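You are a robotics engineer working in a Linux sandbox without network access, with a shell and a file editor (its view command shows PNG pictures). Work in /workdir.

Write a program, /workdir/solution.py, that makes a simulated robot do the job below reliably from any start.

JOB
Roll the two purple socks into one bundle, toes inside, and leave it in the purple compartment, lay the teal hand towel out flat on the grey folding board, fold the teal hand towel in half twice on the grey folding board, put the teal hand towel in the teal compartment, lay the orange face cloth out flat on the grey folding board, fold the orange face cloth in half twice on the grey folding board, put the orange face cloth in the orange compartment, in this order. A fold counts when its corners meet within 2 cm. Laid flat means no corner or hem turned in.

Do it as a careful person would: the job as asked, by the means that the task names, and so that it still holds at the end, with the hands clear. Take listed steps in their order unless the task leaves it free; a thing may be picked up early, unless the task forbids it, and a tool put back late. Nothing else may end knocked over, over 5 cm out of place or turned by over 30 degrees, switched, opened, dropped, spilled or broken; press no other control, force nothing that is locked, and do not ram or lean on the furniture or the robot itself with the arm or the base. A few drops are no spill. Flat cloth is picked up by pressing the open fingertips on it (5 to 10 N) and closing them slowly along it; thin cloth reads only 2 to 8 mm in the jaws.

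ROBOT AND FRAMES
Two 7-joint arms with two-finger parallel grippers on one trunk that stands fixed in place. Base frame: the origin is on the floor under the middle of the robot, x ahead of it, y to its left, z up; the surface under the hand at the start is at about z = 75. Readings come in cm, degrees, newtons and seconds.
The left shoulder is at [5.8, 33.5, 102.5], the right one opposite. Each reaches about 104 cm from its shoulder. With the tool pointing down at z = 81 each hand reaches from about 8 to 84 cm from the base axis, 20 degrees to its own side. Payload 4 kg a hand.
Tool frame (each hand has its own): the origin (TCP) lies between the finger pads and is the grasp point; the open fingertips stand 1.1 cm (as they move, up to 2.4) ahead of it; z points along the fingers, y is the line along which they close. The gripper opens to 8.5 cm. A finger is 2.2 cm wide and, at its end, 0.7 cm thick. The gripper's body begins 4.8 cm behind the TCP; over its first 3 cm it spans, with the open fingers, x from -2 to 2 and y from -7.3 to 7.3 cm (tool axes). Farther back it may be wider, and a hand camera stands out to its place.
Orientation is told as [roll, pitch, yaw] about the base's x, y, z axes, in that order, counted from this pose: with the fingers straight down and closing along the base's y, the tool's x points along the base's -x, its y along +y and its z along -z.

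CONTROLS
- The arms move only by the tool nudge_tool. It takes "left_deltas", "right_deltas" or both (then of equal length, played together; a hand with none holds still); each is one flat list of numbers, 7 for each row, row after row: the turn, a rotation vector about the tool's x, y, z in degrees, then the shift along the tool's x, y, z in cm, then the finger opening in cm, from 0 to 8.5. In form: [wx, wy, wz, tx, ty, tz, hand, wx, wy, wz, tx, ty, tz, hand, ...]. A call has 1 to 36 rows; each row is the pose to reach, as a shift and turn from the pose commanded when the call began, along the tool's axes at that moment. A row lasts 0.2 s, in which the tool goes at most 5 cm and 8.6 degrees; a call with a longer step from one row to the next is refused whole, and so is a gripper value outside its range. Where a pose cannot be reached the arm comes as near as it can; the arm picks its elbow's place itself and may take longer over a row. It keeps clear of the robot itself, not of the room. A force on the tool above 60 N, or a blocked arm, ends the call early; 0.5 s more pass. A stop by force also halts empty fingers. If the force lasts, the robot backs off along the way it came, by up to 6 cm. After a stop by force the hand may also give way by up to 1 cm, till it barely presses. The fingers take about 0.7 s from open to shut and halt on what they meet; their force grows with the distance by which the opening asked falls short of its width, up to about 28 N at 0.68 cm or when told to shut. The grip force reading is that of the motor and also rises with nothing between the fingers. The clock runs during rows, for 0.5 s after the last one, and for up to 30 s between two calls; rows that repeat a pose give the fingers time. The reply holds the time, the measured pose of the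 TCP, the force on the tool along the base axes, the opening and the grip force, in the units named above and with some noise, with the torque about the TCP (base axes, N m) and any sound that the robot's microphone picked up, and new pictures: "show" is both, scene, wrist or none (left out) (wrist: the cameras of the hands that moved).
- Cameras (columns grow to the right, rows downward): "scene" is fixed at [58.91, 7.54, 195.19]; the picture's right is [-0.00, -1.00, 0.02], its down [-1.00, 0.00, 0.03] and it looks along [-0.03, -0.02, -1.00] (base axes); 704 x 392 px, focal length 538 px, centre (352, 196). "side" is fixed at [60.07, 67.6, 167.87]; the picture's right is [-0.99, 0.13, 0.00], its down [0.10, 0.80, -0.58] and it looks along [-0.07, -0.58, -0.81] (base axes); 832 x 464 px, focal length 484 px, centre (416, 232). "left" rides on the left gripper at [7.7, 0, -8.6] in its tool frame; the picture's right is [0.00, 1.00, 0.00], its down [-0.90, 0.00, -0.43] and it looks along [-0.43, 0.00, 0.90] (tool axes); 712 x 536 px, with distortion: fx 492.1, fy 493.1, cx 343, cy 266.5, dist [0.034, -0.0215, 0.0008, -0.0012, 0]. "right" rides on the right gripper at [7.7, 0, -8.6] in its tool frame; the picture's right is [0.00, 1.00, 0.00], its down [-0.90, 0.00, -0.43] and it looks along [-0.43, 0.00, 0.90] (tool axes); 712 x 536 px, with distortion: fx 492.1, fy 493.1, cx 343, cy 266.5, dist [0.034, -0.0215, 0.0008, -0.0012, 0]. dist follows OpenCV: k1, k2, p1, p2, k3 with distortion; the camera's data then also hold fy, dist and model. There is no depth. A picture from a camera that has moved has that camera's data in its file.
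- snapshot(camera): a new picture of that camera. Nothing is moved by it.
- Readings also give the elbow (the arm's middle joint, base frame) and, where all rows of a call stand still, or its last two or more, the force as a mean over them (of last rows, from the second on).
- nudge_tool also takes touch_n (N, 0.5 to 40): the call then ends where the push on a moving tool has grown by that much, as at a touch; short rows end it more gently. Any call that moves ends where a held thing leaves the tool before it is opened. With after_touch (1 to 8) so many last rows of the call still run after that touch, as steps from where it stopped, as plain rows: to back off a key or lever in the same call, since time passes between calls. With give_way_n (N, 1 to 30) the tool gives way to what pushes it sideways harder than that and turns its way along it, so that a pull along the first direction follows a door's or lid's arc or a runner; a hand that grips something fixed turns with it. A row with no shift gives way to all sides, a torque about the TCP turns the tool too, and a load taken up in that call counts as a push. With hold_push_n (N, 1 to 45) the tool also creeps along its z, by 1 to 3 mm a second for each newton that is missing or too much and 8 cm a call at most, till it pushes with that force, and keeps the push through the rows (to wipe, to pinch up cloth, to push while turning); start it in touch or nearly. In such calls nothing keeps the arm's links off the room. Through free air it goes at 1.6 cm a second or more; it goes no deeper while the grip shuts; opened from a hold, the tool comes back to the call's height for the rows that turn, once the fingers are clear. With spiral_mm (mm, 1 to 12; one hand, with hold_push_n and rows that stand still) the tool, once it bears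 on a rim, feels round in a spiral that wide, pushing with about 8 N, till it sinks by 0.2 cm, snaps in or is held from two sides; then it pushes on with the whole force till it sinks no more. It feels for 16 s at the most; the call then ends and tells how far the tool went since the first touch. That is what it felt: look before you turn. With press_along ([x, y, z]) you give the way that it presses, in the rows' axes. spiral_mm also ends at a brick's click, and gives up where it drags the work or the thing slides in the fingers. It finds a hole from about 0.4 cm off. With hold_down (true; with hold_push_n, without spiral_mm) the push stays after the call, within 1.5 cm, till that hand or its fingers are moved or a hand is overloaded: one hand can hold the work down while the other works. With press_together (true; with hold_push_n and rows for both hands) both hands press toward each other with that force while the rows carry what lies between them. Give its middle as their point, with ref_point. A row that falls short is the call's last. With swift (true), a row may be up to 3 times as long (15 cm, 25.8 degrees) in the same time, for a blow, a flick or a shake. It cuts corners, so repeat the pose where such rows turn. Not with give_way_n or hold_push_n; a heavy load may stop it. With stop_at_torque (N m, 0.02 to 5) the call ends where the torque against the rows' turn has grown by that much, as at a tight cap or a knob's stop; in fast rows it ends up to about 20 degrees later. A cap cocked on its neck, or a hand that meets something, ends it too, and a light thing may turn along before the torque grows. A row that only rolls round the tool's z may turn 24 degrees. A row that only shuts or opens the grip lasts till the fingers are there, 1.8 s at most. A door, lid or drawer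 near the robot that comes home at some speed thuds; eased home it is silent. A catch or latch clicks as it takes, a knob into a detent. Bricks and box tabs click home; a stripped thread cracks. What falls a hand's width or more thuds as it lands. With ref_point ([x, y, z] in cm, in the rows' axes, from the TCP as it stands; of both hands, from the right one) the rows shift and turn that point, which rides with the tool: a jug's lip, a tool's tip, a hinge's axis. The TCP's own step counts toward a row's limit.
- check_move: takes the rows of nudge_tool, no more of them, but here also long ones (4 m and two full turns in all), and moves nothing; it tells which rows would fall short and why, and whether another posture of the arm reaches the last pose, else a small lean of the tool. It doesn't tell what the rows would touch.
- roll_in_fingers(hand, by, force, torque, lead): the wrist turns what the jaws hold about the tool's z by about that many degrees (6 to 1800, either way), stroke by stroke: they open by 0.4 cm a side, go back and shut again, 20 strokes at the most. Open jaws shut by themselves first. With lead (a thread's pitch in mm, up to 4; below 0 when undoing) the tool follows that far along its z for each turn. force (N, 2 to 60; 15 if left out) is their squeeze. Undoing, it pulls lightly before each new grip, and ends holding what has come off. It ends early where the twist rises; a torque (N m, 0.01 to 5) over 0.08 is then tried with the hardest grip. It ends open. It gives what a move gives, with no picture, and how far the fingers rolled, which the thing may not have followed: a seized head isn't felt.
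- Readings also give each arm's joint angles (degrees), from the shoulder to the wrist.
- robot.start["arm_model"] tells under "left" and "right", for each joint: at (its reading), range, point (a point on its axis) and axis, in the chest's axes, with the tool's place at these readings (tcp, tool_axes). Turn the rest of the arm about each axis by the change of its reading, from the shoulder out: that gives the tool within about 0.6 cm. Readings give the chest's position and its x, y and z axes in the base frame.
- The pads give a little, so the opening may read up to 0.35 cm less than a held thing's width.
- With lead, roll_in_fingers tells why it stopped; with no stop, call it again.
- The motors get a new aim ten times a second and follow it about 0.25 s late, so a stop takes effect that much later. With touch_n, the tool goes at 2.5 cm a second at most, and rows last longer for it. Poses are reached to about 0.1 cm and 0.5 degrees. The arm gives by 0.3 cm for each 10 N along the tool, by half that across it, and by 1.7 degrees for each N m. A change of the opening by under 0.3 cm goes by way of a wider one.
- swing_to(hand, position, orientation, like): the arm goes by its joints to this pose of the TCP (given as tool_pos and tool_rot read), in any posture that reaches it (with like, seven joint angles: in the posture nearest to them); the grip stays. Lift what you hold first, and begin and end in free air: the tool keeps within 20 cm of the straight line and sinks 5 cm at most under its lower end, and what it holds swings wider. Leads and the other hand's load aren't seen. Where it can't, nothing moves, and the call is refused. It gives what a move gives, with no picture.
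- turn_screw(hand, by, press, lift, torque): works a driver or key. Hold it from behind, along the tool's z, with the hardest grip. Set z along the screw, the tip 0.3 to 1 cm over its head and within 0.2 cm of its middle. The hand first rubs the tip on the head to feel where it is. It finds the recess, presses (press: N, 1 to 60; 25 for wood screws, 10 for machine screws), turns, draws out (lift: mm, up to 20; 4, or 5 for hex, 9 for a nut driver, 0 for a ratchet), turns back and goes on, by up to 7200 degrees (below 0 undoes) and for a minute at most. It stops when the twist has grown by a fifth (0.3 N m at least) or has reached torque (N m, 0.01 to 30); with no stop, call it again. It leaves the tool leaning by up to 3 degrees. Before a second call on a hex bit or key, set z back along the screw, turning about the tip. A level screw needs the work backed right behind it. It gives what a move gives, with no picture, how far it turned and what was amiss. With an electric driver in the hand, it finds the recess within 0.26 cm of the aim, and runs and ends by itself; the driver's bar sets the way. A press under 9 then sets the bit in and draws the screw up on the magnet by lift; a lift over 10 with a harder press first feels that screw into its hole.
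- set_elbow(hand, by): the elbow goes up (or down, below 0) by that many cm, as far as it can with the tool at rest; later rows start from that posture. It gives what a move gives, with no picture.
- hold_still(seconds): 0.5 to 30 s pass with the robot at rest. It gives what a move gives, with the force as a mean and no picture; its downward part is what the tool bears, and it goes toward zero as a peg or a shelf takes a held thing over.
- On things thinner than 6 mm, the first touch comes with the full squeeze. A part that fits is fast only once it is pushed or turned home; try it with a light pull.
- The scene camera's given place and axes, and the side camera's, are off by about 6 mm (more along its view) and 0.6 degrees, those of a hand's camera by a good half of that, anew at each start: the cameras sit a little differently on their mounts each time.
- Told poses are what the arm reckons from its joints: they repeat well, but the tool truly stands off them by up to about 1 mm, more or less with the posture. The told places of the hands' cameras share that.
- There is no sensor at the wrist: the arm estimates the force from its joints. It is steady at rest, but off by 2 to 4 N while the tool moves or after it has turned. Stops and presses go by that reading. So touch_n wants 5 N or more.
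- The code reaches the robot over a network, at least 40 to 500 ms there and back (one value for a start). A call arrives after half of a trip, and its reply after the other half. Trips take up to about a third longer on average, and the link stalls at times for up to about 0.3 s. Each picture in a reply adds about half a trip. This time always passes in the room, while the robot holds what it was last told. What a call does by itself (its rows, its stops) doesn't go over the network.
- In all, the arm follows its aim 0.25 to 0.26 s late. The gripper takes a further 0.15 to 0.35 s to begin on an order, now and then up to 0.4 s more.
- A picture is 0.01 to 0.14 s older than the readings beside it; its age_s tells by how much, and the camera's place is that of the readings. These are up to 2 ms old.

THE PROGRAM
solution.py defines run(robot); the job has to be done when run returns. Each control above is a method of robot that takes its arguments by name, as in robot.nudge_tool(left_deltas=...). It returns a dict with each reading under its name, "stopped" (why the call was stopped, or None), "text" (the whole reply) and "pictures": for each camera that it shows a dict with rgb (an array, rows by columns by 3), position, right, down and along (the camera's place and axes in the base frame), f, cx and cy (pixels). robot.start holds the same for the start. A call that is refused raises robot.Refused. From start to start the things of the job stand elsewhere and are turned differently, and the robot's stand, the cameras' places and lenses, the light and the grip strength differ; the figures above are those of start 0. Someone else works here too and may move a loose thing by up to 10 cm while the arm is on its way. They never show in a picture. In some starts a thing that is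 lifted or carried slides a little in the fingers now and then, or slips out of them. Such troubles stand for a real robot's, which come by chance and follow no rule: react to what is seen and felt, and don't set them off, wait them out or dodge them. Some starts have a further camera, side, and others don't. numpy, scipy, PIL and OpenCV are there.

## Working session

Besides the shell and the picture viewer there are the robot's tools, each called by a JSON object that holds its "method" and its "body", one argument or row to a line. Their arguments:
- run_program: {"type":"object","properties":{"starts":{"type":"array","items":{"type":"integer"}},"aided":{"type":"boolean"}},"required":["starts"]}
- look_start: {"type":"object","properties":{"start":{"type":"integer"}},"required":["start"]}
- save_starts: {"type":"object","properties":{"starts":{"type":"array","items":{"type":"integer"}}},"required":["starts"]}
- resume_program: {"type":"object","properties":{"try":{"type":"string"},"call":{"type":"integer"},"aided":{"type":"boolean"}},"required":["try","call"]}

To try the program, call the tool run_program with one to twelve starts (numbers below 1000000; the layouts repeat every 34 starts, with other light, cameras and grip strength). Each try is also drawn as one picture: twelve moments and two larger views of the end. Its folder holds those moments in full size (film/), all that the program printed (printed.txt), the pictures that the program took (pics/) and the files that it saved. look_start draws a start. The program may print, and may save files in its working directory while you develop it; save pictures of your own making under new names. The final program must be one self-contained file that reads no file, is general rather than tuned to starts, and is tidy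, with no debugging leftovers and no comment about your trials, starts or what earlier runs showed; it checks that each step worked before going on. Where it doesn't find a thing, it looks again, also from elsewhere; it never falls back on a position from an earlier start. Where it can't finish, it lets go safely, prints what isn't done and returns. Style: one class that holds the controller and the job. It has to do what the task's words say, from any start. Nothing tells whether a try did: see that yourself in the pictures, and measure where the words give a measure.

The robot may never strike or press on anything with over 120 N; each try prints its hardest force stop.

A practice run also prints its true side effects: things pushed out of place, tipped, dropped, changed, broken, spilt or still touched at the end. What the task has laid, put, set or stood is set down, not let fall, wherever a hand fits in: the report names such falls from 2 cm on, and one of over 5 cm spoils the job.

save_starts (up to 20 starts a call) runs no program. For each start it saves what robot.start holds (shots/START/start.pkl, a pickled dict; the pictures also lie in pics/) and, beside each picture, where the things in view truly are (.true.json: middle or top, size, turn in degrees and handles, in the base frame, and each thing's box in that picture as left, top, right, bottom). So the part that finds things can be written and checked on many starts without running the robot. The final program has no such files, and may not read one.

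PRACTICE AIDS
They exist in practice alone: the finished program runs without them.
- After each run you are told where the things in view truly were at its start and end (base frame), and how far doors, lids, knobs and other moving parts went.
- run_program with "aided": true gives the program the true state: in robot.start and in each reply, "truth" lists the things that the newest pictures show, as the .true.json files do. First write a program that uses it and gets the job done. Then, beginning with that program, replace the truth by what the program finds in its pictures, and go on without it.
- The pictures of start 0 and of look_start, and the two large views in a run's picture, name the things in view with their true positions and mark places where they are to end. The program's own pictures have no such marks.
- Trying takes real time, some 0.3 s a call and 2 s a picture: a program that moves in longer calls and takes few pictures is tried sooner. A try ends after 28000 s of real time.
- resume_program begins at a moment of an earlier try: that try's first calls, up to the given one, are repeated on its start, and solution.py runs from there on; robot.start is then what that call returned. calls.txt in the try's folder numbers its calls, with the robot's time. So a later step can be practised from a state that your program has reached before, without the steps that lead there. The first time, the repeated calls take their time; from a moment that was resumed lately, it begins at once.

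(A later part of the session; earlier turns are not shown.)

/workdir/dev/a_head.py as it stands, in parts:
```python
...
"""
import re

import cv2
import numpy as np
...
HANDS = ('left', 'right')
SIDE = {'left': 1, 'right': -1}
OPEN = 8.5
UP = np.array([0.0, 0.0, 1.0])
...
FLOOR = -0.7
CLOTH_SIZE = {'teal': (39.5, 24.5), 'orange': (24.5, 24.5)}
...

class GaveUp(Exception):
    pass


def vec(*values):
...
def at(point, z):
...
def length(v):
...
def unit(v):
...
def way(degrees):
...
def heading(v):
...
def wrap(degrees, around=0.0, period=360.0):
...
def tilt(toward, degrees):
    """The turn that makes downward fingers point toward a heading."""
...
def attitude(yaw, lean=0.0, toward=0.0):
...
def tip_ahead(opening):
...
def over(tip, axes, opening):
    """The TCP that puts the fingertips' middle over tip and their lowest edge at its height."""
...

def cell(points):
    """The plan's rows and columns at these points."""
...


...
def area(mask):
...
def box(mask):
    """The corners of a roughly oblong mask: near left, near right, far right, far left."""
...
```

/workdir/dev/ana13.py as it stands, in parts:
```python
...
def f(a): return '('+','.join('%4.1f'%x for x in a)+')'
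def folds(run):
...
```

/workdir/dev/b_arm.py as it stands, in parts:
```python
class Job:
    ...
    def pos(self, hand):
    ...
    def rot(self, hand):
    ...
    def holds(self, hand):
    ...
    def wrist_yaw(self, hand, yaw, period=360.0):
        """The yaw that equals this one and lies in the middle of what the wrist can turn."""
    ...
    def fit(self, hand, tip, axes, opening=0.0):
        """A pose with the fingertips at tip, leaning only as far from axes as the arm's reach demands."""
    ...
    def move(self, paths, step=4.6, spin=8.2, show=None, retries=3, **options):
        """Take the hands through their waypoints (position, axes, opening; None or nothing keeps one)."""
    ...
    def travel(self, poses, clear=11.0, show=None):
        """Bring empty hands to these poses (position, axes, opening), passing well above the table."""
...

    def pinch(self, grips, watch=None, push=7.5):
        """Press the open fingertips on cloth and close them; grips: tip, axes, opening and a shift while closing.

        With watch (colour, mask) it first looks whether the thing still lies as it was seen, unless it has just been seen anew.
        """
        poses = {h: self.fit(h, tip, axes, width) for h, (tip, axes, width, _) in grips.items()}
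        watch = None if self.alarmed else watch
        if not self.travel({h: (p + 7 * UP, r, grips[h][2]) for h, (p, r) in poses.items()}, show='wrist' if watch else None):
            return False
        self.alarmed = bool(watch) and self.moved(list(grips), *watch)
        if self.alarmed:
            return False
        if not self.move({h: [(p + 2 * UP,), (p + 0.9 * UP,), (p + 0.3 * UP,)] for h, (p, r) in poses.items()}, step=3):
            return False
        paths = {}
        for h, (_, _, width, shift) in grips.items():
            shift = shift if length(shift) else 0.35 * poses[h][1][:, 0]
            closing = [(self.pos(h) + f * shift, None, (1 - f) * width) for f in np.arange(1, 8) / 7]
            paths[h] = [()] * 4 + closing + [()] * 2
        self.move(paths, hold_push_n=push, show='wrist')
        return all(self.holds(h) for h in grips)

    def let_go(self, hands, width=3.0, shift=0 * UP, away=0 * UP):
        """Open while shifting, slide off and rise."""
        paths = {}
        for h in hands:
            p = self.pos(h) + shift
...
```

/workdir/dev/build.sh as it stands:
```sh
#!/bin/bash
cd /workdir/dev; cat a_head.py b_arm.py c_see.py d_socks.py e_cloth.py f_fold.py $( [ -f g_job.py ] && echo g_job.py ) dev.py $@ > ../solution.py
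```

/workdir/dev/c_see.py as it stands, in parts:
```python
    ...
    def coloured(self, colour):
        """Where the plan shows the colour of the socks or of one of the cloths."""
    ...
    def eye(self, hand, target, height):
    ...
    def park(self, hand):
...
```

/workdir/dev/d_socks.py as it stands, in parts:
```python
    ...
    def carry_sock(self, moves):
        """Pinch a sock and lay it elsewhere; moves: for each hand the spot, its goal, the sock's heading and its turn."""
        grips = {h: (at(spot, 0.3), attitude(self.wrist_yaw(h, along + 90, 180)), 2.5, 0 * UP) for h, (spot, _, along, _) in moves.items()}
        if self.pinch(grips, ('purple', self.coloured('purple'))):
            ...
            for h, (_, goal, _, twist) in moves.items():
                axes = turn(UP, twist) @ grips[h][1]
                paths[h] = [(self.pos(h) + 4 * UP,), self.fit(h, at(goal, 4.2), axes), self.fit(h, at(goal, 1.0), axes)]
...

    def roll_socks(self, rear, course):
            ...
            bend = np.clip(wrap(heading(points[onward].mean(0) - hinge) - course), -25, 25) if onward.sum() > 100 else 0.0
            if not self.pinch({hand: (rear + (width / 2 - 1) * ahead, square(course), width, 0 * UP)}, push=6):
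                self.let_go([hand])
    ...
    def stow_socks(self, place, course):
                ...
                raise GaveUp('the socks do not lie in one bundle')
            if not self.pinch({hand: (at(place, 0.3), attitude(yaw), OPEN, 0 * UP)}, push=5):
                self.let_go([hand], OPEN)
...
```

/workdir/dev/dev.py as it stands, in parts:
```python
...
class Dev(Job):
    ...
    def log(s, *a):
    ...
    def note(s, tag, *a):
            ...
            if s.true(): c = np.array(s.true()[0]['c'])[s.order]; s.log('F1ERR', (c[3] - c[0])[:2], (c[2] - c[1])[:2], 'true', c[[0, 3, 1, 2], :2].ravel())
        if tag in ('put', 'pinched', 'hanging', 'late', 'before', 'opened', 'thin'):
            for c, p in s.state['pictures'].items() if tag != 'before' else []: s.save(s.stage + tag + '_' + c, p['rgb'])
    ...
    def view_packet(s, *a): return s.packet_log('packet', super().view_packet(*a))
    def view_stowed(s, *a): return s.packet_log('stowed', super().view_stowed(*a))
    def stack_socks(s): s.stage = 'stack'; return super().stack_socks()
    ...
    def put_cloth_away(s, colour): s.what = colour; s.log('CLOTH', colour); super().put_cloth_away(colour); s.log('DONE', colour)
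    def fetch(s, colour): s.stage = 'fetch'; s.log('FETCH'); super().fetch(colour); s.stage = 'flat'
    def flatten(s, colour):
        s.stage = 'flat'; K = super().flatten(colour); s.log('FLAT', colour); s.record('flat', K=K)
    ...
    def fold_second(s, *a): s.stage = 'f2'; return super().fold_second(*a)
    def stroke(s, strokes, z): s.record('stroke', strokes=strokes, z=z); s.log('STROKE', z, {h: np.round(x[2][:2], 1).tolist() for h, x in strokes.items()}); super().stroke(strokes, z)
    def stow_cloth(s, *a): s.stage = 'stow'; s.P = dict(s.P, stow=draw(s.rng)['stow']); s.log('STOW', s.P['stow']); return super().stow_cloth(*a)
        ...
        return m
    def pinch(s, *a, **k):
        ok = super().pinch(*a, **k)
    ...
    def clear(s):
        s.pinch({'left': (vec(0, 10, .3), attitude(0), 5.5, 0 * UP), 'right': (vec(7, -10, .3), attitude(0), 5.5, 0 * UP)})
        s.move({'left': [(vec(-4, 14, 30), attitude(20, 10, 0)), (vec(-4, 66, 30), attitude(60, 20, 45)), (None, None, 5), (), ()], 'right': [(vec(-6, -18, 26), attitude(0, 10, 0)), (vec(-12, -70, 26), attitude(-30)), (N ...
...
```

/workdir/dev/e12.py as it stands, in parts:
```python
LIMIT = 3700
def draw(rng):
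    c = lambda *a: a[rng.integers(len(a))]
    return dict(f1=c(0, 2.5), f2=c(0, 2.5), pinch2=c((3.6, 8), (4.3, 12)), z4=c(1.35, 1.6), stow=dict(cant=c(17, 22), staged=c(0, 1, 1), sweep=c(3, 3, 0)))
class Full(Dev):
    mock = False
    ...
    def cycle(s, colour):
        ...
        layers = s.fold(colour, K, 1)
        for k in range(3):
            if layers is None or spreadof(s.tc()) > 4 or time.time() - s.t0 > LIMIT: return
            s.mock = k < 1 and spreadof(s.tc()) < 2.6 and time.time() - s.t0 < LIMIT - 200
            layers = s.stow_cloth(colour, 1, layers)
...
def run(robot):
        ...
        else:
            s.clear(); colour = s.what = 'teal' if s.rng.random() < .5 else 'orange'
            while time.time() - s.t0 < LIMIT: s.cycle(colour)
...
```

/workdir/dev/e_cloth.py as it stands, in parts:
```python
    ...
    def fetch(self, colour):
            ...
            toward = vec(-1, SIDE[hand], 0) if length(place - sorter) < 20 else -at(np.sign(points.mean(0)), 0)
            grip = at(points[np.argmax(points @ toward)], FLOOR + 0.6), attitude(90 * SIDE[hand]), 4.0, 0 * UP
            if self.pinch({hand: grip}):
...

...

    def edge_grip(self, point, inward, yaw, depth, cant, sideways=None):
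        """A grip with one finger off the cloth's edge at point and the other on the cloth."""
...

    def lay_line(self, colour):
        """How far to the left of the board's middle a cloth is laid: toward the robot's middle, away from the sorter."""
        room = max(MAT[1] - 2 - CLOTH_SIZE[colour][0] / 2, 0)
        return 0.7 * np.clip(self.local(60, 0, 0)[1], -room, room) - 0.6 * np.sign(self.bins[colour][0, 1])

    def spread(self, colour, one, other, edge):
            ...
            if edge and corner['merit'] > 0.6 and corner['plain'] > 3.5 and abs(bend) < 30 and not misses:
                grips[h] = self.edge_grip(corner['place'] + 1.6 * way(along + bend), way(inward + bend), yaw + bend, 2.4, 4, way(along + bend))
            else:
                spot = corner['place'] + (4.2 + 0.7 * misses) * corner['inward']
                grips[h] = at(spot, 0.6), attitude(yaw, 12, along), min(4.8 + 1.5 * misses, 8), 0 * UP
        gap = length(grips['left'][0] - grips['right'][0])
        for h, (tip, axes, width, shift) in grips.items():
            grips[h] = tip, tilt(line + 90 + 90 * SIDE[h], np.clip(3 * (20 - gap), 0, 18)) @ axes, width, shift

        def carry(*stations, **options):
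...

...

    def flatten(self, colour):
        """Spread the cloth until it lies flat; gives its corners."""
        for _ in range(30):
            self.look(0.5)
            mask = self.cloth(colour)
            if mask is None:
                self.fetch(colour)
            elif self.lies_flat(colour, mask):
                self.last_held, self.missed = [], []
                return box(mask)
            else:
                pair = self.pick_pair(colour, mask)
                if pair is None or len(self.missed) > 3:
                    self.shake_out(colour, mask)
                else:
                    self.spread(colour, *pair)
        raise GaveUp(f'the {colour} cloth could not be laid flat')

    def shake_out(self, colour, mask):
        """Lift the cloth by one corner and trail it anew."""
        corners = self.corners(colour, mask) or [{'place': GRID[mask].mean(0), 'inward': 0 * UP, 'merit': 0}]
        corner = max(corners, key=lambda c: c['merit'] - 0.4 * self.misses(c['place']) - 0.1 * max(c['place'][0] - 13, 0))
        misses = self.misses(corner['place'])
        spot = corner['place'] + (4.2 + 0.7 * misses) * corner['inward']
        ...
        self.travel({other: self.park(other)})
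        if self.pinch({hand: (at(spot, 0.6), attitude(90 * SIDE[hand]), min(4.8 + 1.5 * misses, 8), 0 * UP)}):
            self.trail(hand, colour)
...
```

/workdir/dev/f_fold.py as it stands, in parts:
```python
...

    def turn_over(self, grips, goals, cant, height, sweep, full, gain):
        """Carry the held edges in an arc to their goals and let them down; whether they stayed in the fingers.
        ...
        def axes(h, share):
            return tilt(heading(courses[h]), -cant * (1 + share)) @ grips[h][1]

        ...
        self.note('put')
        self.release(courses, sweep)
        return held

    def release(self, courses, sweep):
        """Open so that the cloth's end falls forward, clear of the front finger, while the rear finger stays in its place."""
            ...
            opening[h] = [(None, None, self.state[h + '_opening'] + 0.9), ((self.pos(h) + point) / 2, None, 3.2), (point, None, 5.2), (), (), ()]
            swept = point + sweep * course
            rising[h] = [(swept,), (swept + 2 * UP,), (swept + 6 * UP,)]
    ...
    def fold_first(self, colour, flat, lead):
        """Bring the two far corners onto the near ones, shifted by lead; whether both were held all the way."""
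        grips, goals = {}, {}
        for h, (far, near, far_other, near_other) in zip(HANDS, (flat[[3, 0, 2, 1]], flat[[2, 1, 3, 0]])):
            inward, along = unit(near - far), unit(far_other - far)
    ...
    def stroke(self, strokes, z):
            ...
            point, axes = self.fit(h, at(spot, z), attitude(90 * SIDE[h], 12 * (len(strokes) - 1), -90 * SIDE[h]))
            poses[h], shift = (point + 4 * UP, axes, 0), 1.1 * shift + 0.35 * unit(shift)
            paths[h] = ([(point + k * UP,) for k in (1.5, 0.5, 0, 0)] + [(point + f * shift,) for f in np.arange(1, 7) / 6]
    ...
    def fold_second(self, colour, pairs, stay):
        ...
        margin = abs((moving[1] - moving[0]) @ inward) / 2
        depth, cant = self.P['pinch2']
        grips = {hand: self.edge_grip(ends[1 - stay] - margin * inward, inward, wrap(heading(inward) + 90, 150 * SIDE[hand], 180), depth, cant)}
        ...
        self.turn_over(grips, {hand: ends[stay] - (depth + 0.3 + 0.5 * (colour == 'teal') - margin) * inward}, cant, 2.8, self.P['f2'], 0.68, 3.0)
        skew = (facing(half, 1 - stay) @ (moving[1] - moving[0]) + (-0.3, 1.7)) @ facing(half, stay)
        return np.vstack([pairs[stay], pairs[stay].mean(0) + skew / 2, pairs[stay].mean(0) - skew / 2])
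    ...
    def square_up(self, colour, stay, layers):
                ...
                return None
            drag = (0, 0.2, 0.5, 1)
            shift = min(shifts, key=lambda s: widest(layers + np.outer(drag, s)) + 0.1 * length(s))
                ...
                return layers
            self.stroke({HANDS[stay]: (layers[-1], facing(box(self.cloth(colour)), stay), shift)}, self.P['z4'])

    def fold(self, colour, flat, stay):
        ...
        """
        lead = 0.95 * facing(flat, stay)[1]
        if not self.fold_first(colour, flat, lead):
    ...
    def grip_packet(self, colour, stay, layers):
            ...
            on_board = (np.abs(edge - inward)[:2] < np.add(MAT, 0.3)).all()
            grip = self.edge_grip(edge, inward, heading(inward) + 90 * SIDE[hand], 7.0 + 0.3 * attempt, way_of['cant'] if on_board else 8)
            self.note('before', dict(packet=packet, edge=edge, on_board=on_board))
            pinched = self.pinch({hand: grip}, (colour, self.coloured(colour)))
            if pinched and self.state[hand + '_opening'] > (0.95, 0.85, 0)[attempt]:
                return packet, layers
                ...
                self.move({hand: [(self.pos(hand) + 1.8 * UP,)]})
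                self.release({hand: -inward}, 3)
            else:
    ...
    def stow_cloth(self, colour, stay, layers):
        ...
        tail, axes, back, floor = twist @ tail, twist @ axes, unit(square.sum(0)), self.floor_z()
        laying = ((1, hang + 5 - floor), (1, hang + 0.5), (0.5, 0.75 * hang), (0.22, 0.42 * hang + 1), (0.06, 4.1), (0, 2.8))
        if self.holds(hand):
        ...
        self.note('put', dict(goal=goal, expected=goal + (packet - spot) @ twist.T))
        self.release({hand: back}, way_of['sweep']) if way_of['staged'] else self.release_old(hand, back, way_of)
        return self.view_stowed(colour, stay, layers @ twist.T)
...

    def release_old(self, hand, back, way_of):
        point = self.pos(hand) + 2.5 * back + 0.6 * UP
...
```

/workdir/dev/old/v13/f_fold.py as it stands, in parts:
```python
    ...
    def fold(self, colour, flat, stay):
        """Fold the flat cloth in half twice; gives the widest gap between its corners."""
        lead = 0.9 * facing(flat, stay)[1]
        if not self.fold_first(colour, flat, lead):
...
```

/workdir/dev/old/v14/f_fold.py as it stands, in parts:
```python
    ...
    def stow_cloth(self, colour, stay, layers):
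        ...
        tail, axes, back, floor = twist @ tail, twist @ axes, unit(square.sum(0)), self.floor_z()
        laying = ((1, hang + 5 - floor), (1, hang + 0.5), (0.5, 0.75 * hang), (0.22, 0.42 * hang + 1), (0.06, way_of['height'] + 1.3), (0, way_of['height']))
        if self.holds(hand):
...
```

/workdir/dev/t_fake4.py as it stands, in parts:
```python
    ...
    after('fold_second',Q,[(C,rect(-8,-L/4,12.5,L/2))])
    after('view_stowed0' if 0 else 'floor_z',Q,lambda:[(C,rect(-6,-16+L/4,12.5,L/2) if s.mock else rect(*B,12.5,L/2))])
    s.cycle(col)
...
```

```bash
cd /workdir/dev; cat > ana25.py <<'E'
from ana13 import *
rows=[]
for d,name,E in folds(sys.argv[1]):
    for i,r in enumerate(E):
        if r['tag']=='stroke' and r['stage']==sys.argv[2] and i+1<len(E):
            c0,c1=r['c'],E[i+1]['c']
            for h,(corner,o,c) in r['strokes'].items():
                c=np.array(c); u=c/np.linalg.norm(c); ids=[1,2,3,0] if sys.argv[2]=='f2' else ([0,3] if h=='left' else [1,2]); m=(c1-c0)[ids]
                rows.append((r['z'],name[2],np.linalg.norm(c),'%s z%.2f %s %s'%(name,r['z'],f(c[:2]),f(m@u)),(np.array(o)@u),m@u))
if sys.argv[2]=='f2':
  for r in sorted(rows,key=lambda r:r[:3]): print(r[3])
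else:
  for t in 'ot':
    for nm,sel in (('out u',lambda r:r[4][0]>.7),('in u',lambda r:r[4][0]<-.7),('out v',lambda r:r[4][1]>.7),('in v',lambda r:r[4][1]<-.7)):
      R=[r for r in rows if r[1]==t and sel(r)]; print(t,nm,' '.join('%.1f:%.1f/%.1f'%(r[2],r[5][1],r[5][0]) for r in sorted(R,key=lambda r:r[2])))
E
python3 ana25.py 015 f2; python3 ana25.py 015 f1; python3 - <<'E'
import glob,re
for d in sorted(glob.glob('/workdir/runs/015_start*')):
    s='';t=0
    for l in open(d+'/log.txt'):
        if re.search(r'\] pair',l): s+='E' if l.strip().endswith('True') else 's'
        elif 'FETCH' in l: s+='f'
        elif '] FLAT' in l: s+='| '
        elif 'PINCH FAILED' in l: s+='x'
    print(d[-3:],s)
E
```

```text
98t071 z1.35 ( 0.8,-0.2) ( 0.1, 0.2, 0.3, 1.1)
92t048 z1.35 (-0.8,-0.8) ( 0.1, 0.4, 1.1, 1.5)
98t040 z1.35 ( 1.4,-2.4) ( 0.0, 0.9, 1.8, 2.9)
02o052 z1.60 ( 0.0,-0.4) ( 0.0, 0.2, 0.3, 0.5)
07o074 z1.60 ( 0.0,-0.4) ( 0.0, 0.3, 0.5, 0.4)
02o086 z1.60 ( 0.0,-0.6) ( 0.0, 0.1, 0.3, 1.0)
95o063 z1.60 ( 0.0,-0.8) ( 0.1, 0.9, 0.9, 1.2)
97o047 z1.60 ( 0.0,-0.8) ( 0.0, 0.3, 0.6, 0.7)
97o008 z1.60 ( 0.4,-0.8) ( 0.1, 0.2, 0.3, 0.9)
92t011 z1.60 ( 0.0,-0.8) ( 0.0, 0.3, 0.3, 1.0)
98t101 z1.60 ( 0.6,-0.8) ( 0.1, 0.5, 0.4, 1.1)
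96t050 z1.60 (-1.0,-2.2) ( 0.1, 1.1, 2.1, 2.9)
03t047 z1.60 (-0.8,-2.4) ( 0.0, 1.2, 2.4, 2.6)
99t039 z1.60 ( 1.0,-2.4) ( 0.0, 0.7, 1.9, 2.5)
o out u 1.0:1.0/0.3
o in u 0.8:0.6/0.2 0.8:1.0/0.1 0.8:1.4/0.1 0.9:1.3/0.1 0.9:0.6/0.5 1.1:1.5/0.4 1.1:1.0/0.1 1.2:0.8/0.0 1.2:1.5/0.3 1.3:1.5/0.6 1.3:1.6/0.4 1.3:1.0/0.2 1.5:1.1/0.3 1.5:2.0/0.1 1.8:2.5/0.1 2.0:1.4/0.9 3.1:2.3/0.2 3.7:3.6/0.1 3.8:3.8/1.5
o out v 1.2:1.2/0.5 1.3:2.0/0.0 1.7:2.2/0.0
o in v 0.9:0.8/0.3
t out u 0.8:0.8/0.1 0.8:0.7/0.1 0.8:0.0/0.0 1.0:1.0/0.1 1.0:1.2/0.1 1.0:1.0/1.0 1.0:0.5/0.5 1.0:0.7/0.7 1.1:1.0/0.0 1.1:0.5/0.5 1.1:0.4/0.3 1.7:1.3/0.8 2.7:2.0/0.4
t in u 0.8:0.4/0.1 0.8:0.9/0.3 0.9:0.9/0.1 1.0:0.7/0.5 1.0:1.1/0.0 1.8:1.1/0.3 2.0:1.8/1.1 2.2:1.8/0.6 2.5:3.1/0.5 4.8:4.1/0.8
t out v 0.8:0.8/0.1 0.8:0.9/0.0
t in v 0.8:0.9/0.6
102 fsE| fEsEsEsxsEEE| fEEEE| 
103 fEE| fssssssEEEE| fEEE| fEE| 
107 fEEE| fEE| fEEEE| fEExsEsEEEE| 
t91 fEEEEE| fEEEEEEEEEEEEEEEEEE| fEE
t92 fssEsE| fEssssssE| fssssss
t93 x
t94 fsssEEEE| fsssssEE| fEEEsE| 
t95 fssEE| fEEsEE| EExEEEE| fEEEE| 
t96 fssEEE| fsssxsssEssE| fEssEEsE
t97 fsE| fsEEEsEEEEE| fEE| fsE
t98 fEEE| fEEEE| fEEE| fEEE| fEEE
t99 fssE| fEE| fsssssxsEsxssssE| 
```

```bash
cd /workdir/dev; cat > ana26.py <<'E'
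import glob,re,sys,json,numpy as np
for d in sorted(glob.glob('/workdir/runs/%s_start*'%sys.argv[1])):
    if len(sys.argv)>2 and d.split('start')[1] not in sys.argv[2:]: continue
    last=None;span=None;tr=''
    for l in open(d+'/log.txt'):
        if re.search(r'\] pair',l): last=l.strip().endswith('True')
        elif 'NOTE span' in l: span=float(l.split()[-1])
        elif 'TRUE look' in l: tr=l.split()[l.split().index('look')+1]; top=l.split()[-1]
        elif 'NOTE sides' in l and last:
            x=l.split('NOTE sides')[1]; v=[float(k) for k in re.findall(r'-?\d+\.?\d*',x)]; last=None
            if v[4]>500: print(d[-3:],tr,'sp%.1f'%span,v[:4],int(v[4]),[int(k) for k in v[5:9]],'top',top)
E
python3 ana26.py 015 91 95 97 98 102 107 | cut -c1-110
```

```text
102 d8 sp21.3 [24.3, 24.1, 24.7, 25.0] 606 [77, 87, 94, 86] top 1.6
102 d52 sp20.8 [24.1, 24.8, 24.7, 24.9] 609 [93, 88, 79, 86] top 1.1
102 d86 sp21.7 [24.5, 25.0, 24.8, 24.9] 617 [81, 81, 86, 89] top 1.3
107 d8 sp17.8 [21.9, 24.8, 24.3, 23.8] 558 [70, 80, 91, 90] top 1.9
107 d9 sp20.8 [23.6, 25.1, 24.6, 24.4] 594 [91, 88, 81, 74] top 1.3
107 d40 sp21.4 [23.8, 24.6, 24.7, 24.4] 599 [84, 89, 92, 88] top 1.4
107 d74 sp21.9 [23.7, 24.9, 24.6, 25.1] 596 [81, 82, 81, 77] top 0.9
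107 d112 sp18.5 [20.7, 20.2, 23.7, 24.7] 513 [85, 38, 89, 91] top 1.9
107 d113 sp19.4 [22.6, 24.3, 24.5, 25.1] 581 [91, 92, 76, 89] top 1.6
107 d114 sp21.5 [21.4, 24.2, 24.3, 25.1] 568 [85, 75, 90, 94] top 2.4
107 d115 sp21.4 [23.6, 24.6, 24.6, 25.4] 600 [89, 94, 73, 82] top 1.4
t91 d9 sp20.4 [23.1, 25.0, 24.5, 25.2] 600 [98, 93, 83, 78] top 1.4
t91 d10 sp21.6 [21.4, 25.1, 24.1, 25.1] 568 [70, 83, 94, 91] top 2.1
t91 d11 sp20.6 [23.5, 25.1, 24.4, 24.7] 601 [97, 95, 81, 78] top 1.6
t91 d55 sp21.3 [24.3, 24.6, 24.6, 24.9] 603 [79, 85, 89, 88] top 1.0
t95 d9 sp21.2 [23.0, 24.2, 24.2, 25.0] 580 [72, 77, 90, 87] top 1.9
t95 d10 sp21.0 [23.8, 24.8, 24.8, 23.8] 587 [82, 93, 83, 76] top 1.4
t95 d42 sp21.9 [23.3, 24.9, 24.6, 24.8] 605 [90, 79, 91, 92] top 1.4
t95 d43 sp21.2 [24.3, 24.7, 24.5, 25.0] 608 [98, 79, 79, 86] top 0.8
t95 d63 sp21.6 [23.4, 24.9, 24.7, 24.7] 589 [82, 63, 86, 94] top 1.4
t95 d95 sp20.4 [23.7, 23.8, 24.6, 25.1] 590 [90, 84, 86, 79] top 1.6
t97 d8 sp21.4 [23.9, 24.6, 24.4, 23.1] 588 [76, 90, 96, 89] top 1.8
t97 d47 sp20.8 [23.8, 24.6, 24.4, 25.3] 603 [84, 92, 83, 89] top 1.1
t97 d77 sp21.9 [23.8, 25.0, 24.5, 24.8] 606 [83, 81, 91, 91] top 1.3
t98 d7 sp31.0 [34.5, 23.3, 32.6, 10.6] 603 [128, 94, 106, 91] top 4.6
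t98 d8 sp33.7 [38.1, 24.8, 39.6, 24.6] 953 [89, 93, 95, 96] top 1.5
t98 d9 sp36.9 [39.3, 24.9, 39.7, 24.9] 974 [81, 92, 95, 96] top 1.5
t98 d37 sp36.5 [38.6, 11.0, 36.1, 15.2] 513 [98, 87, 106, 114] top 3.4
t98 d38 sp34.4 [39.3, 11.4, 40.3, 12.4] 510 [100, 96, 90, 98] top 2.5
t98 d39 sp35.6 [39.5, 25.0, 39.6, 25.0] 991 [99, 89, 87, 99] top 0.7
t98 d40 sp36.8 [39.0, 24.6, 39.8, 23.8] 956 [102, 83, 89, 99] top 2.1
t98 d69 sp37.0 [39.5, 22.7, 37.0, 10.8] 621 [77, 73, 94, 109] top 2.6
t98 d70 sp33.2 [39.5, 24.8, 39.6, 23.8] 965 [91, 97, 98, 87] top 1.9
t98 d71 sp36.1 [39.1, 24.1, 39.8, 24.3] 967 [94, 99, 98, 89] top 1.9
t98 d100 sp35.7 [38.7, 15.4, 39.5, 13.0] 568 [86, 104, 90, 100] top 2.3
t98 d101 sp36.6 [39.0, 24.7, 40.0, 25.0] 975 [94, 100, 85, 94] top 2.0
t98 d131 sp36.7 [39.3, 15.8, 39.8, 13.8] 578 [85, 94, 99, 88] top 2.2
```

```bash
cd /workdir/runs; grep -n "pair \[\|NOTE span\|NOTE sides" 015_start91/log.txt | sed -n 14,50p | cut -c1-170; python3 /workdir/dev/mont.py 6 280 $(ls 015_start91/d0{3[5-9],4[0-6]}_flatlook.png) 015_start107/d{008,112,113,114}_flatlook.png 015_start98/d{039,070}_flatlook.png
```

```text
106:[187.3  690 #67] pair [10.9 -9.4] 0.93 False [ 8.  14.4] 0.93 False True
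115:[200.7  733 #73] NOTE span 20.579330071666384
120:[209.1  757 #76] NOTE sides [23.5 25.1 24.4 24.7] 601.1300000000001 [97.8 95.5 81.8 78.1] [-15.2  12.7 -14.5 -10.8  10.5  -9.6   9.4  14.7]
244:[341.2 1218 #129] NOTE sides [21.4 13.6 12.9  7. ] 183.41000000000003 [ 74.1  80.4 136.2 159.2] [ -9.5   1.8  -3.4 -18.7   6.2  -9.   -2.7   0.3]
245:[341.2 1218 #129] pair [-9.4  1.8] 0.75 False [ -3.3 -18.5] 0.75 True True
254:[355.8 1295 #135] NOTE span 18.336477878576854
259:[364.0 1335 #138] NOTE sides [22.1 12.4 23.8  1.2] 205.73000000000005 [ 48.9  94.2 109.4  91.6] [-14.4  12.2 -18.8  -9.4  -6.5 -11.  -13.3  11.7]
260:[364.0 1335 #138] pair [-14.2  12.2] 0.82 True [-18.7  -9.3] 0.43 False True
269:[378.9 1427 #144] NOTE span 16.13771900410362
274:[387.2 1472 #147] NOTE sides [22.6 11.9 22.1  3.8] 212.47000000000003 [ 60.8  84.9 103.3 163.5] [-16.7  13.8 -17.9  -8.8  -6.   -9.1 -13.5  11.7]
275:[387.2 1472 #147] pair [-16.5  13.8] 0.59 True [-17.7  -8.7] 0.59 False True
284:[401.8 1553 #153] NOTE span 16.377398415423304
289:[410.0 1586 #156] NOTE sides [22.  11.9 14.1 12.7] 207.24000000000004 [ 63.7  97.8  82.6 167. ] [-16.6  13.2 -18.6  -8.7  -6.8  -9.7  -7.6   4.3]
290:[410.0 1586 #156] pair [-16.5  13.2] 0.62 True [-18.6  -8.1] 0.10 False True
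299:[427.4 1678 #162] NOTE span 14.92239747278656
306:[439.5 1725 #167] NOTE sides [21.4 12.2 14.  12.6] 204.20000000000005 [ 65.4 114.3  86.6 164.2] [-16.7  12.9 -19.1  -8.4  -7.   -9.9  -7.6   4.1]
307:[439.5 1725 #167] pair [-16.4  12.9] 0.52 True [-17.5  -9.7] 0.37 False True
316:[455.2 1808 #173] NOTE span 15.752263775823407
321:[463.5 1850 #176] NOTE sides [22.4 12.5 23.   4.9] 229.61000000000004 [ 81.6 107.5  98.4 157.6] [-17.7  13.  -17.8  -9.4  -5.3 -10.4 -13.1  11.3]
322:[463.5 1850 #176] pair [-17.5  12.9] 0.60 True [-17.7  -9.3] 0.45 True True
331:[479.4 1936 #182] NOTE span 16.74281434897691
338:[491.2 1985 #187] NOTE sides [23.1 10.8 24.3  3.5] 220.59000000000003 [ 79.7 102.8  94.  151.2] [-17.6  13.3 -17.1  -9.8  -6.4 -10.4 -14.1  12.7]
339:[491.2 1985 #187] pair [-17.5  13.1] 0.78 True [-17.7  -9. ] 0.36 True True
348:[506.5 2070 #193] NOTE span 17.25110870934571
353:[514.9 2104 #196] NOTE sides [23.1 10.4 21.6  5.7] 211.76000000000005 [ 78.7  95.9  89.1 168. ] [-17.8  13.3 -17.6  -9.8  -7.2 -10.1 -12.7  10.8]
354:[514.9 2104 #196] pair [-17.7  13.2] 0.71 True [-17.4  -9.8] 0.18 False True
363:[529.4 2164 #202] NOTE span 16.80403551164647
368:[537.8 2200 #205] NOTE sides [22.7  9.1 24.5  3. ] 205.61000000000004 [ 79.2  91.9  91.1 127.6] [-17.8  12.6 -17.8 -10.1  -8.8 -11.5 -14.8  12.3]
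369:[537.8 2200 #205] pair [-17.7  12.5] 0.79 True [-17.7 -10. ] 0.31 False True
378:[553.7 2275 #211] NOTE span 16.91757332742312
385:[565.7 2320 #216] NOTE sides [23.3  8.8 23.8  2.2] 189.20000000000005 [ 67.4 115.8  88.3 114. ] [-15.5  12.4 -17.2 -10.8  -8.4 -11.3 -13.3  12. ]
386:[565.7 2320 #216] pair [-15.3  12.4] 0.74 True [-17.8  -8.7] 0.04 False True
395:[580.2 2398 #222] NOTE span 16.204484968926216
400:[588.4 2431 #225] NOTE sides [23.8  7.5 23.   1.9] 160.67000000000004 [ 59.8 121.5  90.7 108.9] [-17.2  13.5 -16.9 -10.3  -9.5  -9.1 -15.2  13.2]
401:[588.4 2431 #225] pair [-17.   13.5] 0.57 True [-16.5 -10.3] 0.11 False True
410:[604.3 2499 #231] NOTE span 15.61254745158453
415:[612.5 2531 #234] NOTE sides [22.7  9.9 25.1  2.6] 203.37000000000003 [ 77.7 104.2  90.5 128.7] [-16.8  13.3 -17.3  -9.4  -7.6 -11.1 -14.2  13.1]
```

View /workdir/pics/m.jpg

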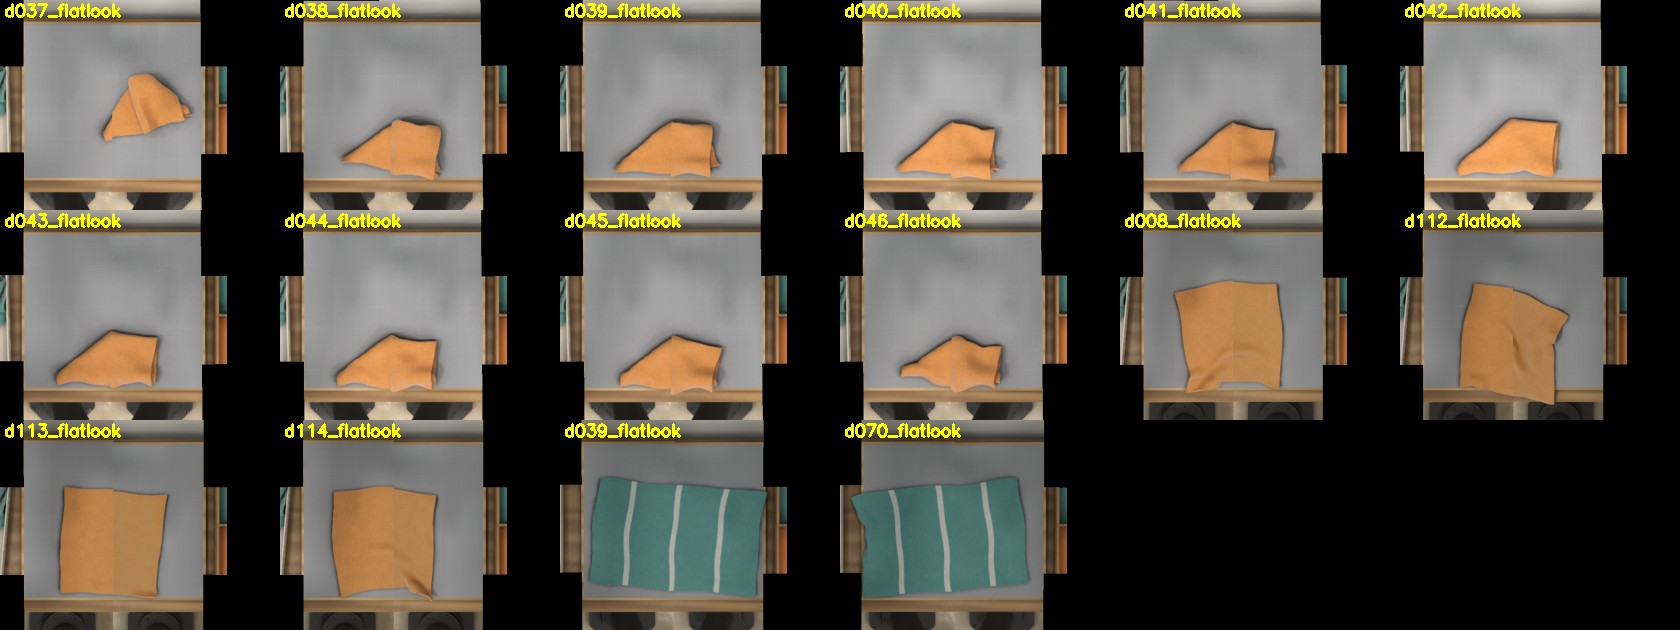

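```bash
cd /workdir/dev; cat > ana27.py <<'E'
import glob,re,sys
for run in sys.argv[1:]:
  for d in sorted(glob.glob('/workdir/runs/%s_start*'%run)):
    s='';full=600
    T=open(d+'/data.jsonl').read()
    for l in open(d+'/log.txt'):
        if re.search(r'\] pair',l): s+='E' if l.strip().endswith('True') else 's'
        elif 'FETCH' in l: s+='f'
        elif '] FLAT' in l: s+=' | '
        elif '] CLOTH' in l: s+=l.split()[-1][0].upper()+':'
        elif 'PINCH FAILED' in l: s+='x'
        elif 'NOTE sides' in l: s+='%d'%(float(re.findall(r'-?\d+\.?\d*',l.split('NOTE sides')[1])[4])/10)
    print(d.split('start')[1],s)
E
python3 ana27.py 015 014
```

```text
102 f24s29E60 | f16E17s18E17s19E19sx19s19E18E46E60 | f21E23E27E31E61 | 
103 f45E96E94 | f39s29s33s33s32s46s51E85E79E94E96 | f35E61E63E97 | f40E90E97 | 
107 f21E33E55E59 | f1819E37E59 | f19E24E31E31E59 | f20E20Ex20s20E19s28E51E58E56E60 | 
91 f22E34E43E60E56E60 | f18E20E21E20E20E22E22E21E20E18E16E20E20E19E18E39E21E49E60 | f18E28E
92 f36s52s36E44s75E96 | f56E56s41s76s75s62s65s74E96 | f22s27s27s27s34s35s
93 x
94 f50s51s38s73E94E93E96E95 | f27s22s34s41s46s50E83E96 | f42E41E61E51s76E96 | 
95 f23s28s45E58E58 | f18E20E20s27E60E60 | 30E37Ex34E31E29E43E58 | f19E22E20E33E59 | 
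96 f35s67s73E78E96E96 | f22s26s30sx31s36s33s37E50s55s72E95 | f38E57s41s40E44E37s29E
97 f21s38E58 | f18s18E16E15E16s15E21E20E21E33E60 | f24E48E60 | f23s18E
98 f42E60E95E97 | f43E51E51E99E95 | f42E62E96E96 | f39E44E56E97 | f31E46E57E
99 f46s46s91E99 | f35E95E98 | f23s25s26s25s25sx25s29E56sx52s33s35s53s89E96 | 
79 xT:f56E63E93 | 26s2232s26s37s10sx11s15x9Ex9s86x10sx9E
80 f23s30E58Ex55E58 | x57 | 32E31s34E41E59 | 30E37E59 | x59 | f17E19s25s25s32E58 | x57 | f19E32s27s29E32E
81 xT:f41s68s74E97E95 | 25s46s42E43s46E36E37s39s23sx24sx32s42s41s50s
82 fx54E67s78E92E95 | 24s35E41E61E94 | f39E40E52s51E90E93 | f24s24s24s27s43s43s
83 f61E73E94 | f39E59E58E50s83E92 | f27s37s49E44E46s43E78E77E95 | 26s25s30s43E42E56Ex56s
84 f20s23E39E45E51E60 | 92121s28s36E60 | 17161414141419s19E39E58 | 
85 xT:f46E66E91E95 | 26s47s56E93 | 25s23s25s47s75E89E93 | 26s
86 f20s32E48E57 | f21E24E31E58E59 | f20E55E58 | f20E32E59 | x58 | f19E26E30E
87 f23s28E38E57E57E57E56E57E58E56E59E59E58E59 | x57E59 | f20E18E29E60 | x58 | 2122s27E35E54E
88 T:f51s35s53s68E96 | 27s23s34s54s77E96 | x94 | 47E50E50E73E96 | x94 | 26s
89 f22E32E57E58 | f21E29E28E59 | f20E26s31s33s38E58E52E59 | f1527E33E56E60 | 
90 fx55s53s38s71s67E84E94 | f191922s39s32s35E57s56E95 | 28s51Ex50s51E93E97 | 
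```

```bash
cd /workdir/dev; mkdir -p old/v15; cp a_head.py b_arm.py c_see.py d_socks.py e_cloth.py f_fold.py g_job.py dev.py e12.py old/v15/
cat > ed.py <<'E'
def sub(f,a,b,n=1):
    s=open(f).read(); assert s.count(a)>=1,(f,a); assert n==0 or s.count(a)==n,(f,a,s.count(a)); open(f,'w').write(s.replace(a,b))
def between(f,a,b,new):
    s=open(f).read(); i=s.index(a); j=s.index(b,i) if b else len(s); open(f,'w').write(s[:i]+new+s[j:])
E
python3 - <<'E'
from ed import *
between('b_arm.py','    def pinch(','    def let_go(','''    def pinch(self, grips, watch=None, push=7.5):
        """Press the open fingertips on cloth and close them; whether each hand then holds some.

        With watch (colour, mask) it first looks whether the thing still lies as it was seen, unless it has just been seen anew.
        """
        poses = {h: self.fit(h, grip.tip, grip.axes, grip.width) for h, grip in grips.items()}
        watch = None if self.alarmed else watch
        if not self.travel({h: (p + 7 * UP, r, grips[h].width) for h, (p, r) in poses.items()}, show='wrist' if watch else None):
            return False
        self.alarmed = bool(watch) and self.moved(list(grips), *watch)
        if self.alarmed:
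            return False
        if not self.move({h: [(p + 2 * UP,), (p + 0.9 * UP,), (p + 0.3 * UP,)] for h, (p, r) in poses.items()}, step=3):
            return False
        paths = {}
        for h, grip in grips.items():
            closing = grip.closing or [(0.35 * f * poses[h][1][:, 0], np.eye(3), (1 - f) * grip.width) for f in np.arange(1, 8) / 7]
            paths[h] = [()] * 4 + [(self.pos(h) + shift, lean @ self.rot(h), width) for shift, lean, width in closing] + [()] * 2
        if self.stage == 'stow':
            self.move({h: [()] * 4 for h in grips}, hold_push_n=push)
            self.note('pressed')
            paths = {h: [(self.pos(h) + shift, lean @ self.rot(h), width) for shift, lean, width in grips[h].closing] + [()] * 2 for h in grips}
        self.move(paths, hold_push_n=push, show='wrist')
        return all(self.holds(h) for h in grips)

''')
sub('a_head.py','import re\n','import re\nfrom collections import namedtuple\n')
sub('a_head.py','''class GaveUp(''','''Grip = namedtuple('Grip', 'tip axes width closing', defaults=[None])


class GaveUp(''')
sub('a_head.py','''def cell(points):''','''def edge_grip(point, inward, upright, depth, thickness, steepest):
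    """A grip with one finger on the board beside the cloth's edge at point and the other on the cloth, depth farther in.

    That finger stays in its place and clamps the layers; the hand leans so that the first one keeps to the board.
    """
    widths = np.linspace(depth + 0.9, thickness, max(7, round(1.6 * depth)))
    leans = [tilt(heading(inward), min(np.degrees(np.arcsin(thickness / (w + 0.7))), steepest)) for w in widths]
    tips = [depth * inward - w / 2 * lean @ inward for w, lean in zip(widths, leans)]
    places = [tip - (tip_ahead(w) + tip_ahead(widths[0])) / 2 * lean @ upright[:, 2] for tip, w, lean in zip(tips, widths, leans)]
    closing = [(place - places[0], lean @ leans[0].T, w) for place, lean, w in zip(places, leans, widths)]
    return Grip(at(point + tips[0], 0.25), leans[0] @ upright, widths[0], closing[1:] + [(*closing[-1][:2], 0)])


def cell(points):''')
sub('d_socks.py',"{h: (at(spot, 0.3), attitude(self.wrist_yaw(h, along + 90, 180)), 2.5, 0 * UP)","{h: Grip(at(spot, 0.3), attitude(self.wrist_yaw(h, along + 90, 180)), 2.5)")
sub('d_socks.py',"@ grips[h][1]","@ grips[h].axes")
sub('d_socks.py',"{hand: (rear + (width / 2 - 1) * ahead, square(course), width, 0 * UP)}","{hand: Grip(rear + (width / 2 - 1) * ahead, square(course), width)}")
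sub('d_socks.py',"{hand: (at(place, 0.3), attitude(yaw), OPEN, 0 * UP)}","{hand: Grip(at(place, 0.3), attitude(yaw), OPEN)}")
sub('dev.py',"{'left': (vec(0, 10, .3), attitude(0), 5.5, 0 * UP), 'right': (vec(7, -10, .3), attitude(0), 5.5, 0 * UP)}","{'left': Grip(vec(0, 10, .3), attitude(0), 5.5), 'right': Grip(vec(7, -10, .3), attitude(0), 5.5)}")
sub('e_cloth.py',"grip = at(points[np.argmax(points @ toward)], FLOOR + 0.6), attitude(90 * SIDE[hand]), 4.0, 0 * UP","grip = Grip(at(points[np.argmax(points @ toward)], FLOOR + 0.6), attitude(90 * SIDE[hand]), 4.0)")
between('e_cloth.py','    def edge_grip(','    def lay_line(','')
sub('e_cloth.py',"- 0.6 * np.sign(self.bins","- 0.9 * np.sign(self.bins")
sub('e_cloth.py',"grips[h] = self.edge_grip(corner['place'] + 1.6 * way(along + bend), way(inward + bend), yaw + bend, 2.4, 4, way(along + bend))",
 "upright = attitude(yaw + bend, 12, along + bend)\n                grips[h] = edge_grip(corner['place'] + 1.6 * way(along + bend), way(inward + bend), upright, 2.5, 0.3, 4)")
sub('e_cloth.py',"grips[h] = at(spot, 0.6), attitude(yaw, 12, along), min(4.8 + 1.5 * misses, 8), 0 * UP","grips[h] = Grip(at(spot, 0.6), attitude(yaw, 12, along), min(4.8 + 1.5 * misses, 8))")
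sub('e_cloth.py',"""        gap = length(grips['left'][0] - grips['right'][0])
        for h, (tip, axes, width, shift) in grips.items():
            grips[h] = tip, tilt(line + 90 + 90 * SIDE[h], np.clip(3 * (20 - gap), 0, 18)) @ axes, width, shift
""","""        apart = np.clip(3 * (20 - length(grips['left'].tip - grips['right'].tip)), 0, 18)
        grips = {h: grip._replace(axes=tilt(line + 90 + 90 * SIDE[h], apart) @ grip.axes) for h, grip in grips.items()}
""")
sub('e_cloth.py',"{hand: (at(spot, 0.6), attitude(90 * SIDE[hand]), min(4.8 + 1.5 * misses, 8), 0 * UP)}","{hand: Grip(at(spot, 0.6), attitude(90 * SIDE[hand]), min(4.8 + 1.5 * misses, 8))}")
between('e_cloth.py','    def flatten(','    def shake_out(','''    def flatten(self, colour):
        """Spread the cloth until it lies flat; gives its corners. When it has stopped opening, it is shaken out."""
        shown = []
        for _ in range(40):
            self.look(0.5)
            mask = self.cloth(colour)
            if mask is None:
                self.fetch(colour)
            elif self.lies_flat(colour, mask):
                self.last_held, self.missed = [], []
                return box(mask)
            else:
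                shown.append(area(mask) / np.prod(CLOTH_SIZE[colour]))
                stuck = len(shown) > 4 and max(shown[-4:]) < min(1.15 * max(shown[:-4]), 0.7)
                pair = self.pick_pair(colour, mask)
                if pair is None or stuck or len(self.missed) > 3:
                    shown = []
                    self.shake_out(colour, mask)
                else:
                    self.spread(colour, *pair)
        raise GaveUp(f'the {colour} cloth could not be laid flat')

''')
sub('dev.py',"    def fetch(s, colour):","    def shake_out(s, *a): s.log('SHAKE'); super().shake_out(*a)\n    def fetch(s, colour):")
sub('dev.py',"'opened', 'thin')","'opened', 'thin', 'pressed')")
# folds
sub('f_fold.py',"def turn_over(self, grips, goals, cant, height, sweep, full, gain):","def turn_over(self, uprights, goals, cant, height, full, gain):")
sub('f_fold.py',"-cant * (1 + share)) @ grips[h][1]","-cant * share) @ uprights[h]")
sub('f_fold.py',"self.release(courses, sweep)","self.release(courses)")
sub('f_fold.py',"def release(self, courses, sweep):","def release(self, courses):")
sub('f_fold.py',"point + sweep * course","point + 2.5 * course")
between('f_fold.py','        grips, goals = {}, {}\n','    def stroke(','''        grips, uprights, goals = {}, {}, {}
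        for h, (far, near, far_other, near_other) in zip(HANDS, (flat[[3, 0, 2, 1]], flat[[2, 1, 3, 0]])):
            inward, along = unit(near - far), unit(far_other - far)
            uprights[h] = attitude(wrap(heading(inward) - 180) + 90 * SIDE[h], 12, heading(along))
            grips[h] = edge_grip(far + 1.6 * along, inward, uprights[h], 2.8, 0.3, self.P['f1'])
            goals[h] = near + lead + 1.6 * unit(near_other - near) - 2.9 * inward
        if not self.pinch(grips, (colour, self.coloured(colour))):
            self.let_go(HANDS)
            return False
        self.note('pinched')
        return self.turn_over(uprights, goals, 4, 1.7, 0.44, 6.0)

''')
sub('f_fold.py',"1.1 * shift + 0.35 * unit(shift)","shift + 0.3 * unit(shift)")
between('f_fold.py',"        depth, cant = self.P['pinch2']","        skew = (",'''        depth, upright = 4.2, attitude(wrap(heading(inward) + 90, 150 * SIDE[hand], 180))
        self.travel({other: self.park(other)})
        if not self.pinch({hand: edge_grip(ends[1 - stay] - margin * inward, inward, upright, depth, *self.P['pinch2'])}, (colour, shown)):
            self.let_go([hand])
            return None
        self.note('pinched')
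        self.turn_over({hand: upright}, {hand: ends[stay] - (depth - 0.2 - margin) * inward}, 10, 2.8, 0.68, 3.0)
''')
sub('f_fold.py',"+ (-0.3, 1.7))","+ (-0.3, 1.9))")
sub('f_fold.py',"drag = (0, 0.2, 0.5, 1)","drag = (0, 0.35, 0.6, 1)")
sub('f_fold.py',"self.P['z4'])","1.55)")
sub('f_fold.py',"lead = 0.95 *","lead = 0.9 *")
sub('f_fold.py',"grip = self.edge_grip(edge, inward, heading(inward) + 90 * SIDE[hand], 7.0 + 0.3 * attempt, way_of['cant'] if on_board else 8)",
 "grip = edge_grip(edge, inward, attitude(heading(inward) + 90 * SIDE[hand]), 7.2, way_of['thick'] if on_board else 0.8, way_of['cant'])")
sub('f_fold.py',"(0.95, 0.85, 0)[attempt]","(0.8, 0.7, 0)[attempt]")
sub('f_fold.py',"self.release({hand: -inward}, 3)","self.release({hand: -inward})")
sub('f_fold.py',"(0.06, 4.1), (0, 2.8))","(0.06, way_of['height'] + 1.3), (0, way_of['height']))")
sub('f_fold.py',"self.release({hand: back}, way_of['sweep']) if way_of['staged'] else self.release_old(hand, back, way_of)","self.release({hand: back})")
between('f_fold.py','    def release_old(','    def view_stowed(','')
s=open('e12.py').read()
a=s.index('def draw('); b=s.index('class Full')
s=s[:a]+'''def draw(rng):
    c = lambda *a: a[rng.integers(len(a))]
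    return dict(f1=c(4, 12), pinch2=c((.5, 14), (.8, 14)), stow=dict(thick=c(1.0, 1.3, 1.7), cant=c(17, 26), height=c(2.8, 3.6)))
'''+s[b:]
s=s.replace("for k in range(3):","for k in range(5):").replace("s.mock = k < 1 and spreadof(s.tc()) < 2.6","s.mock = k < 3 and spreadof(s.tc()) < 2.3")
s=s.replace("spreadof(s.tc()) > 4 or","spreadof(s.tc()) > 3 or").replace("s.rng.random() < .5 else 'orange'","s.rng.random() < .6 else 'orange'")
open('e13.py','w').write(s)
E
sed -i "s/after('view_stowed0' if 0 else 'floor_z',Q,lambda/after('floor_z',Q,lambda/" t_fake4.py
sh build.sh e13.py; for a in "0 1 teal" "3 2 orange" "5 3 purple"; do python3 t_fake4.py $a; done; cd ..; python3 - <<'E'
import solution as S,numpy as np
np.set_printoptions(precision=2,suppress=True)
g=S.edge_grip(S.vec(0,0,0),S.vec(1,0,0),S.attitude(90),7.2,1.3,26)
p0=S.over(g.tip-.25*S.UP,g.axes,g.width)
for sh,l,w in [(0*S.UP,np.eye(3),g.width)]+g.closing:
    R=l@g.axes; t=p0+sh+S.tip_ahead(w)*R[:,2]; y=R[:,1]*np.sign(R[0,1]); print('%.1f'%w,'on',t+w/2*y,'off',t-(w/2+.7)*y,'cant %.0f'%np.degrees(np.arcsin(R[0,2])))
E
```

```text
355.2000000000001
327.0
(array([-17.07165919, -11.29323866,   0.        ]), 33.86987372002199)
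75.20000000000002
8.1 on [ 7.2  -0.    1.29] off [-1.5   0.   -0.01] cant 8
7.5 on [ 7.21 -0.    1.2 ] off [-0.86  0.   -0.1 ] cant 9
6.9 on [ 7.23 -0.    1.12] off [-0.22  0.   -0.18] cant 10
6.2 on [ 7.24 -0.    1.05] off [ 0.42  0.   -0.25] cant 11
5.6 on [ 7.26 -0.    0.99] off [ 1.07  0.   -0.31] cant 12
5.0 on [ 7.28 -0.    0.93] off [ 1.72  0.   -0.37] cant 13
4.4 on [ 7.31 -0.    0.88] off [ 2.38  0.   -0.42] cant 15
3.8 on [ 7.33 -0.    0.84] off [ 3.05  0.   -0.46] cant 17
3.2 on [ 7.37 -0.    0.81] off [ 3.74  0.   -0.49] cant 20
2.5 on [ 7.41 -0.    0.8 ] off [ 4.45  0.   -0.5 ] cant 24
1.9 on [ 7.44 -0.    0.78] off [ 5.09  0.   -0.36] cant 26
1.3 on [ 7.45 -0.    0.77] off [ 5.65  0.   -0.11] cant 26
0.0 on [6.88 0.   0.46] off [6.25 0.   0.15] cant 26
```

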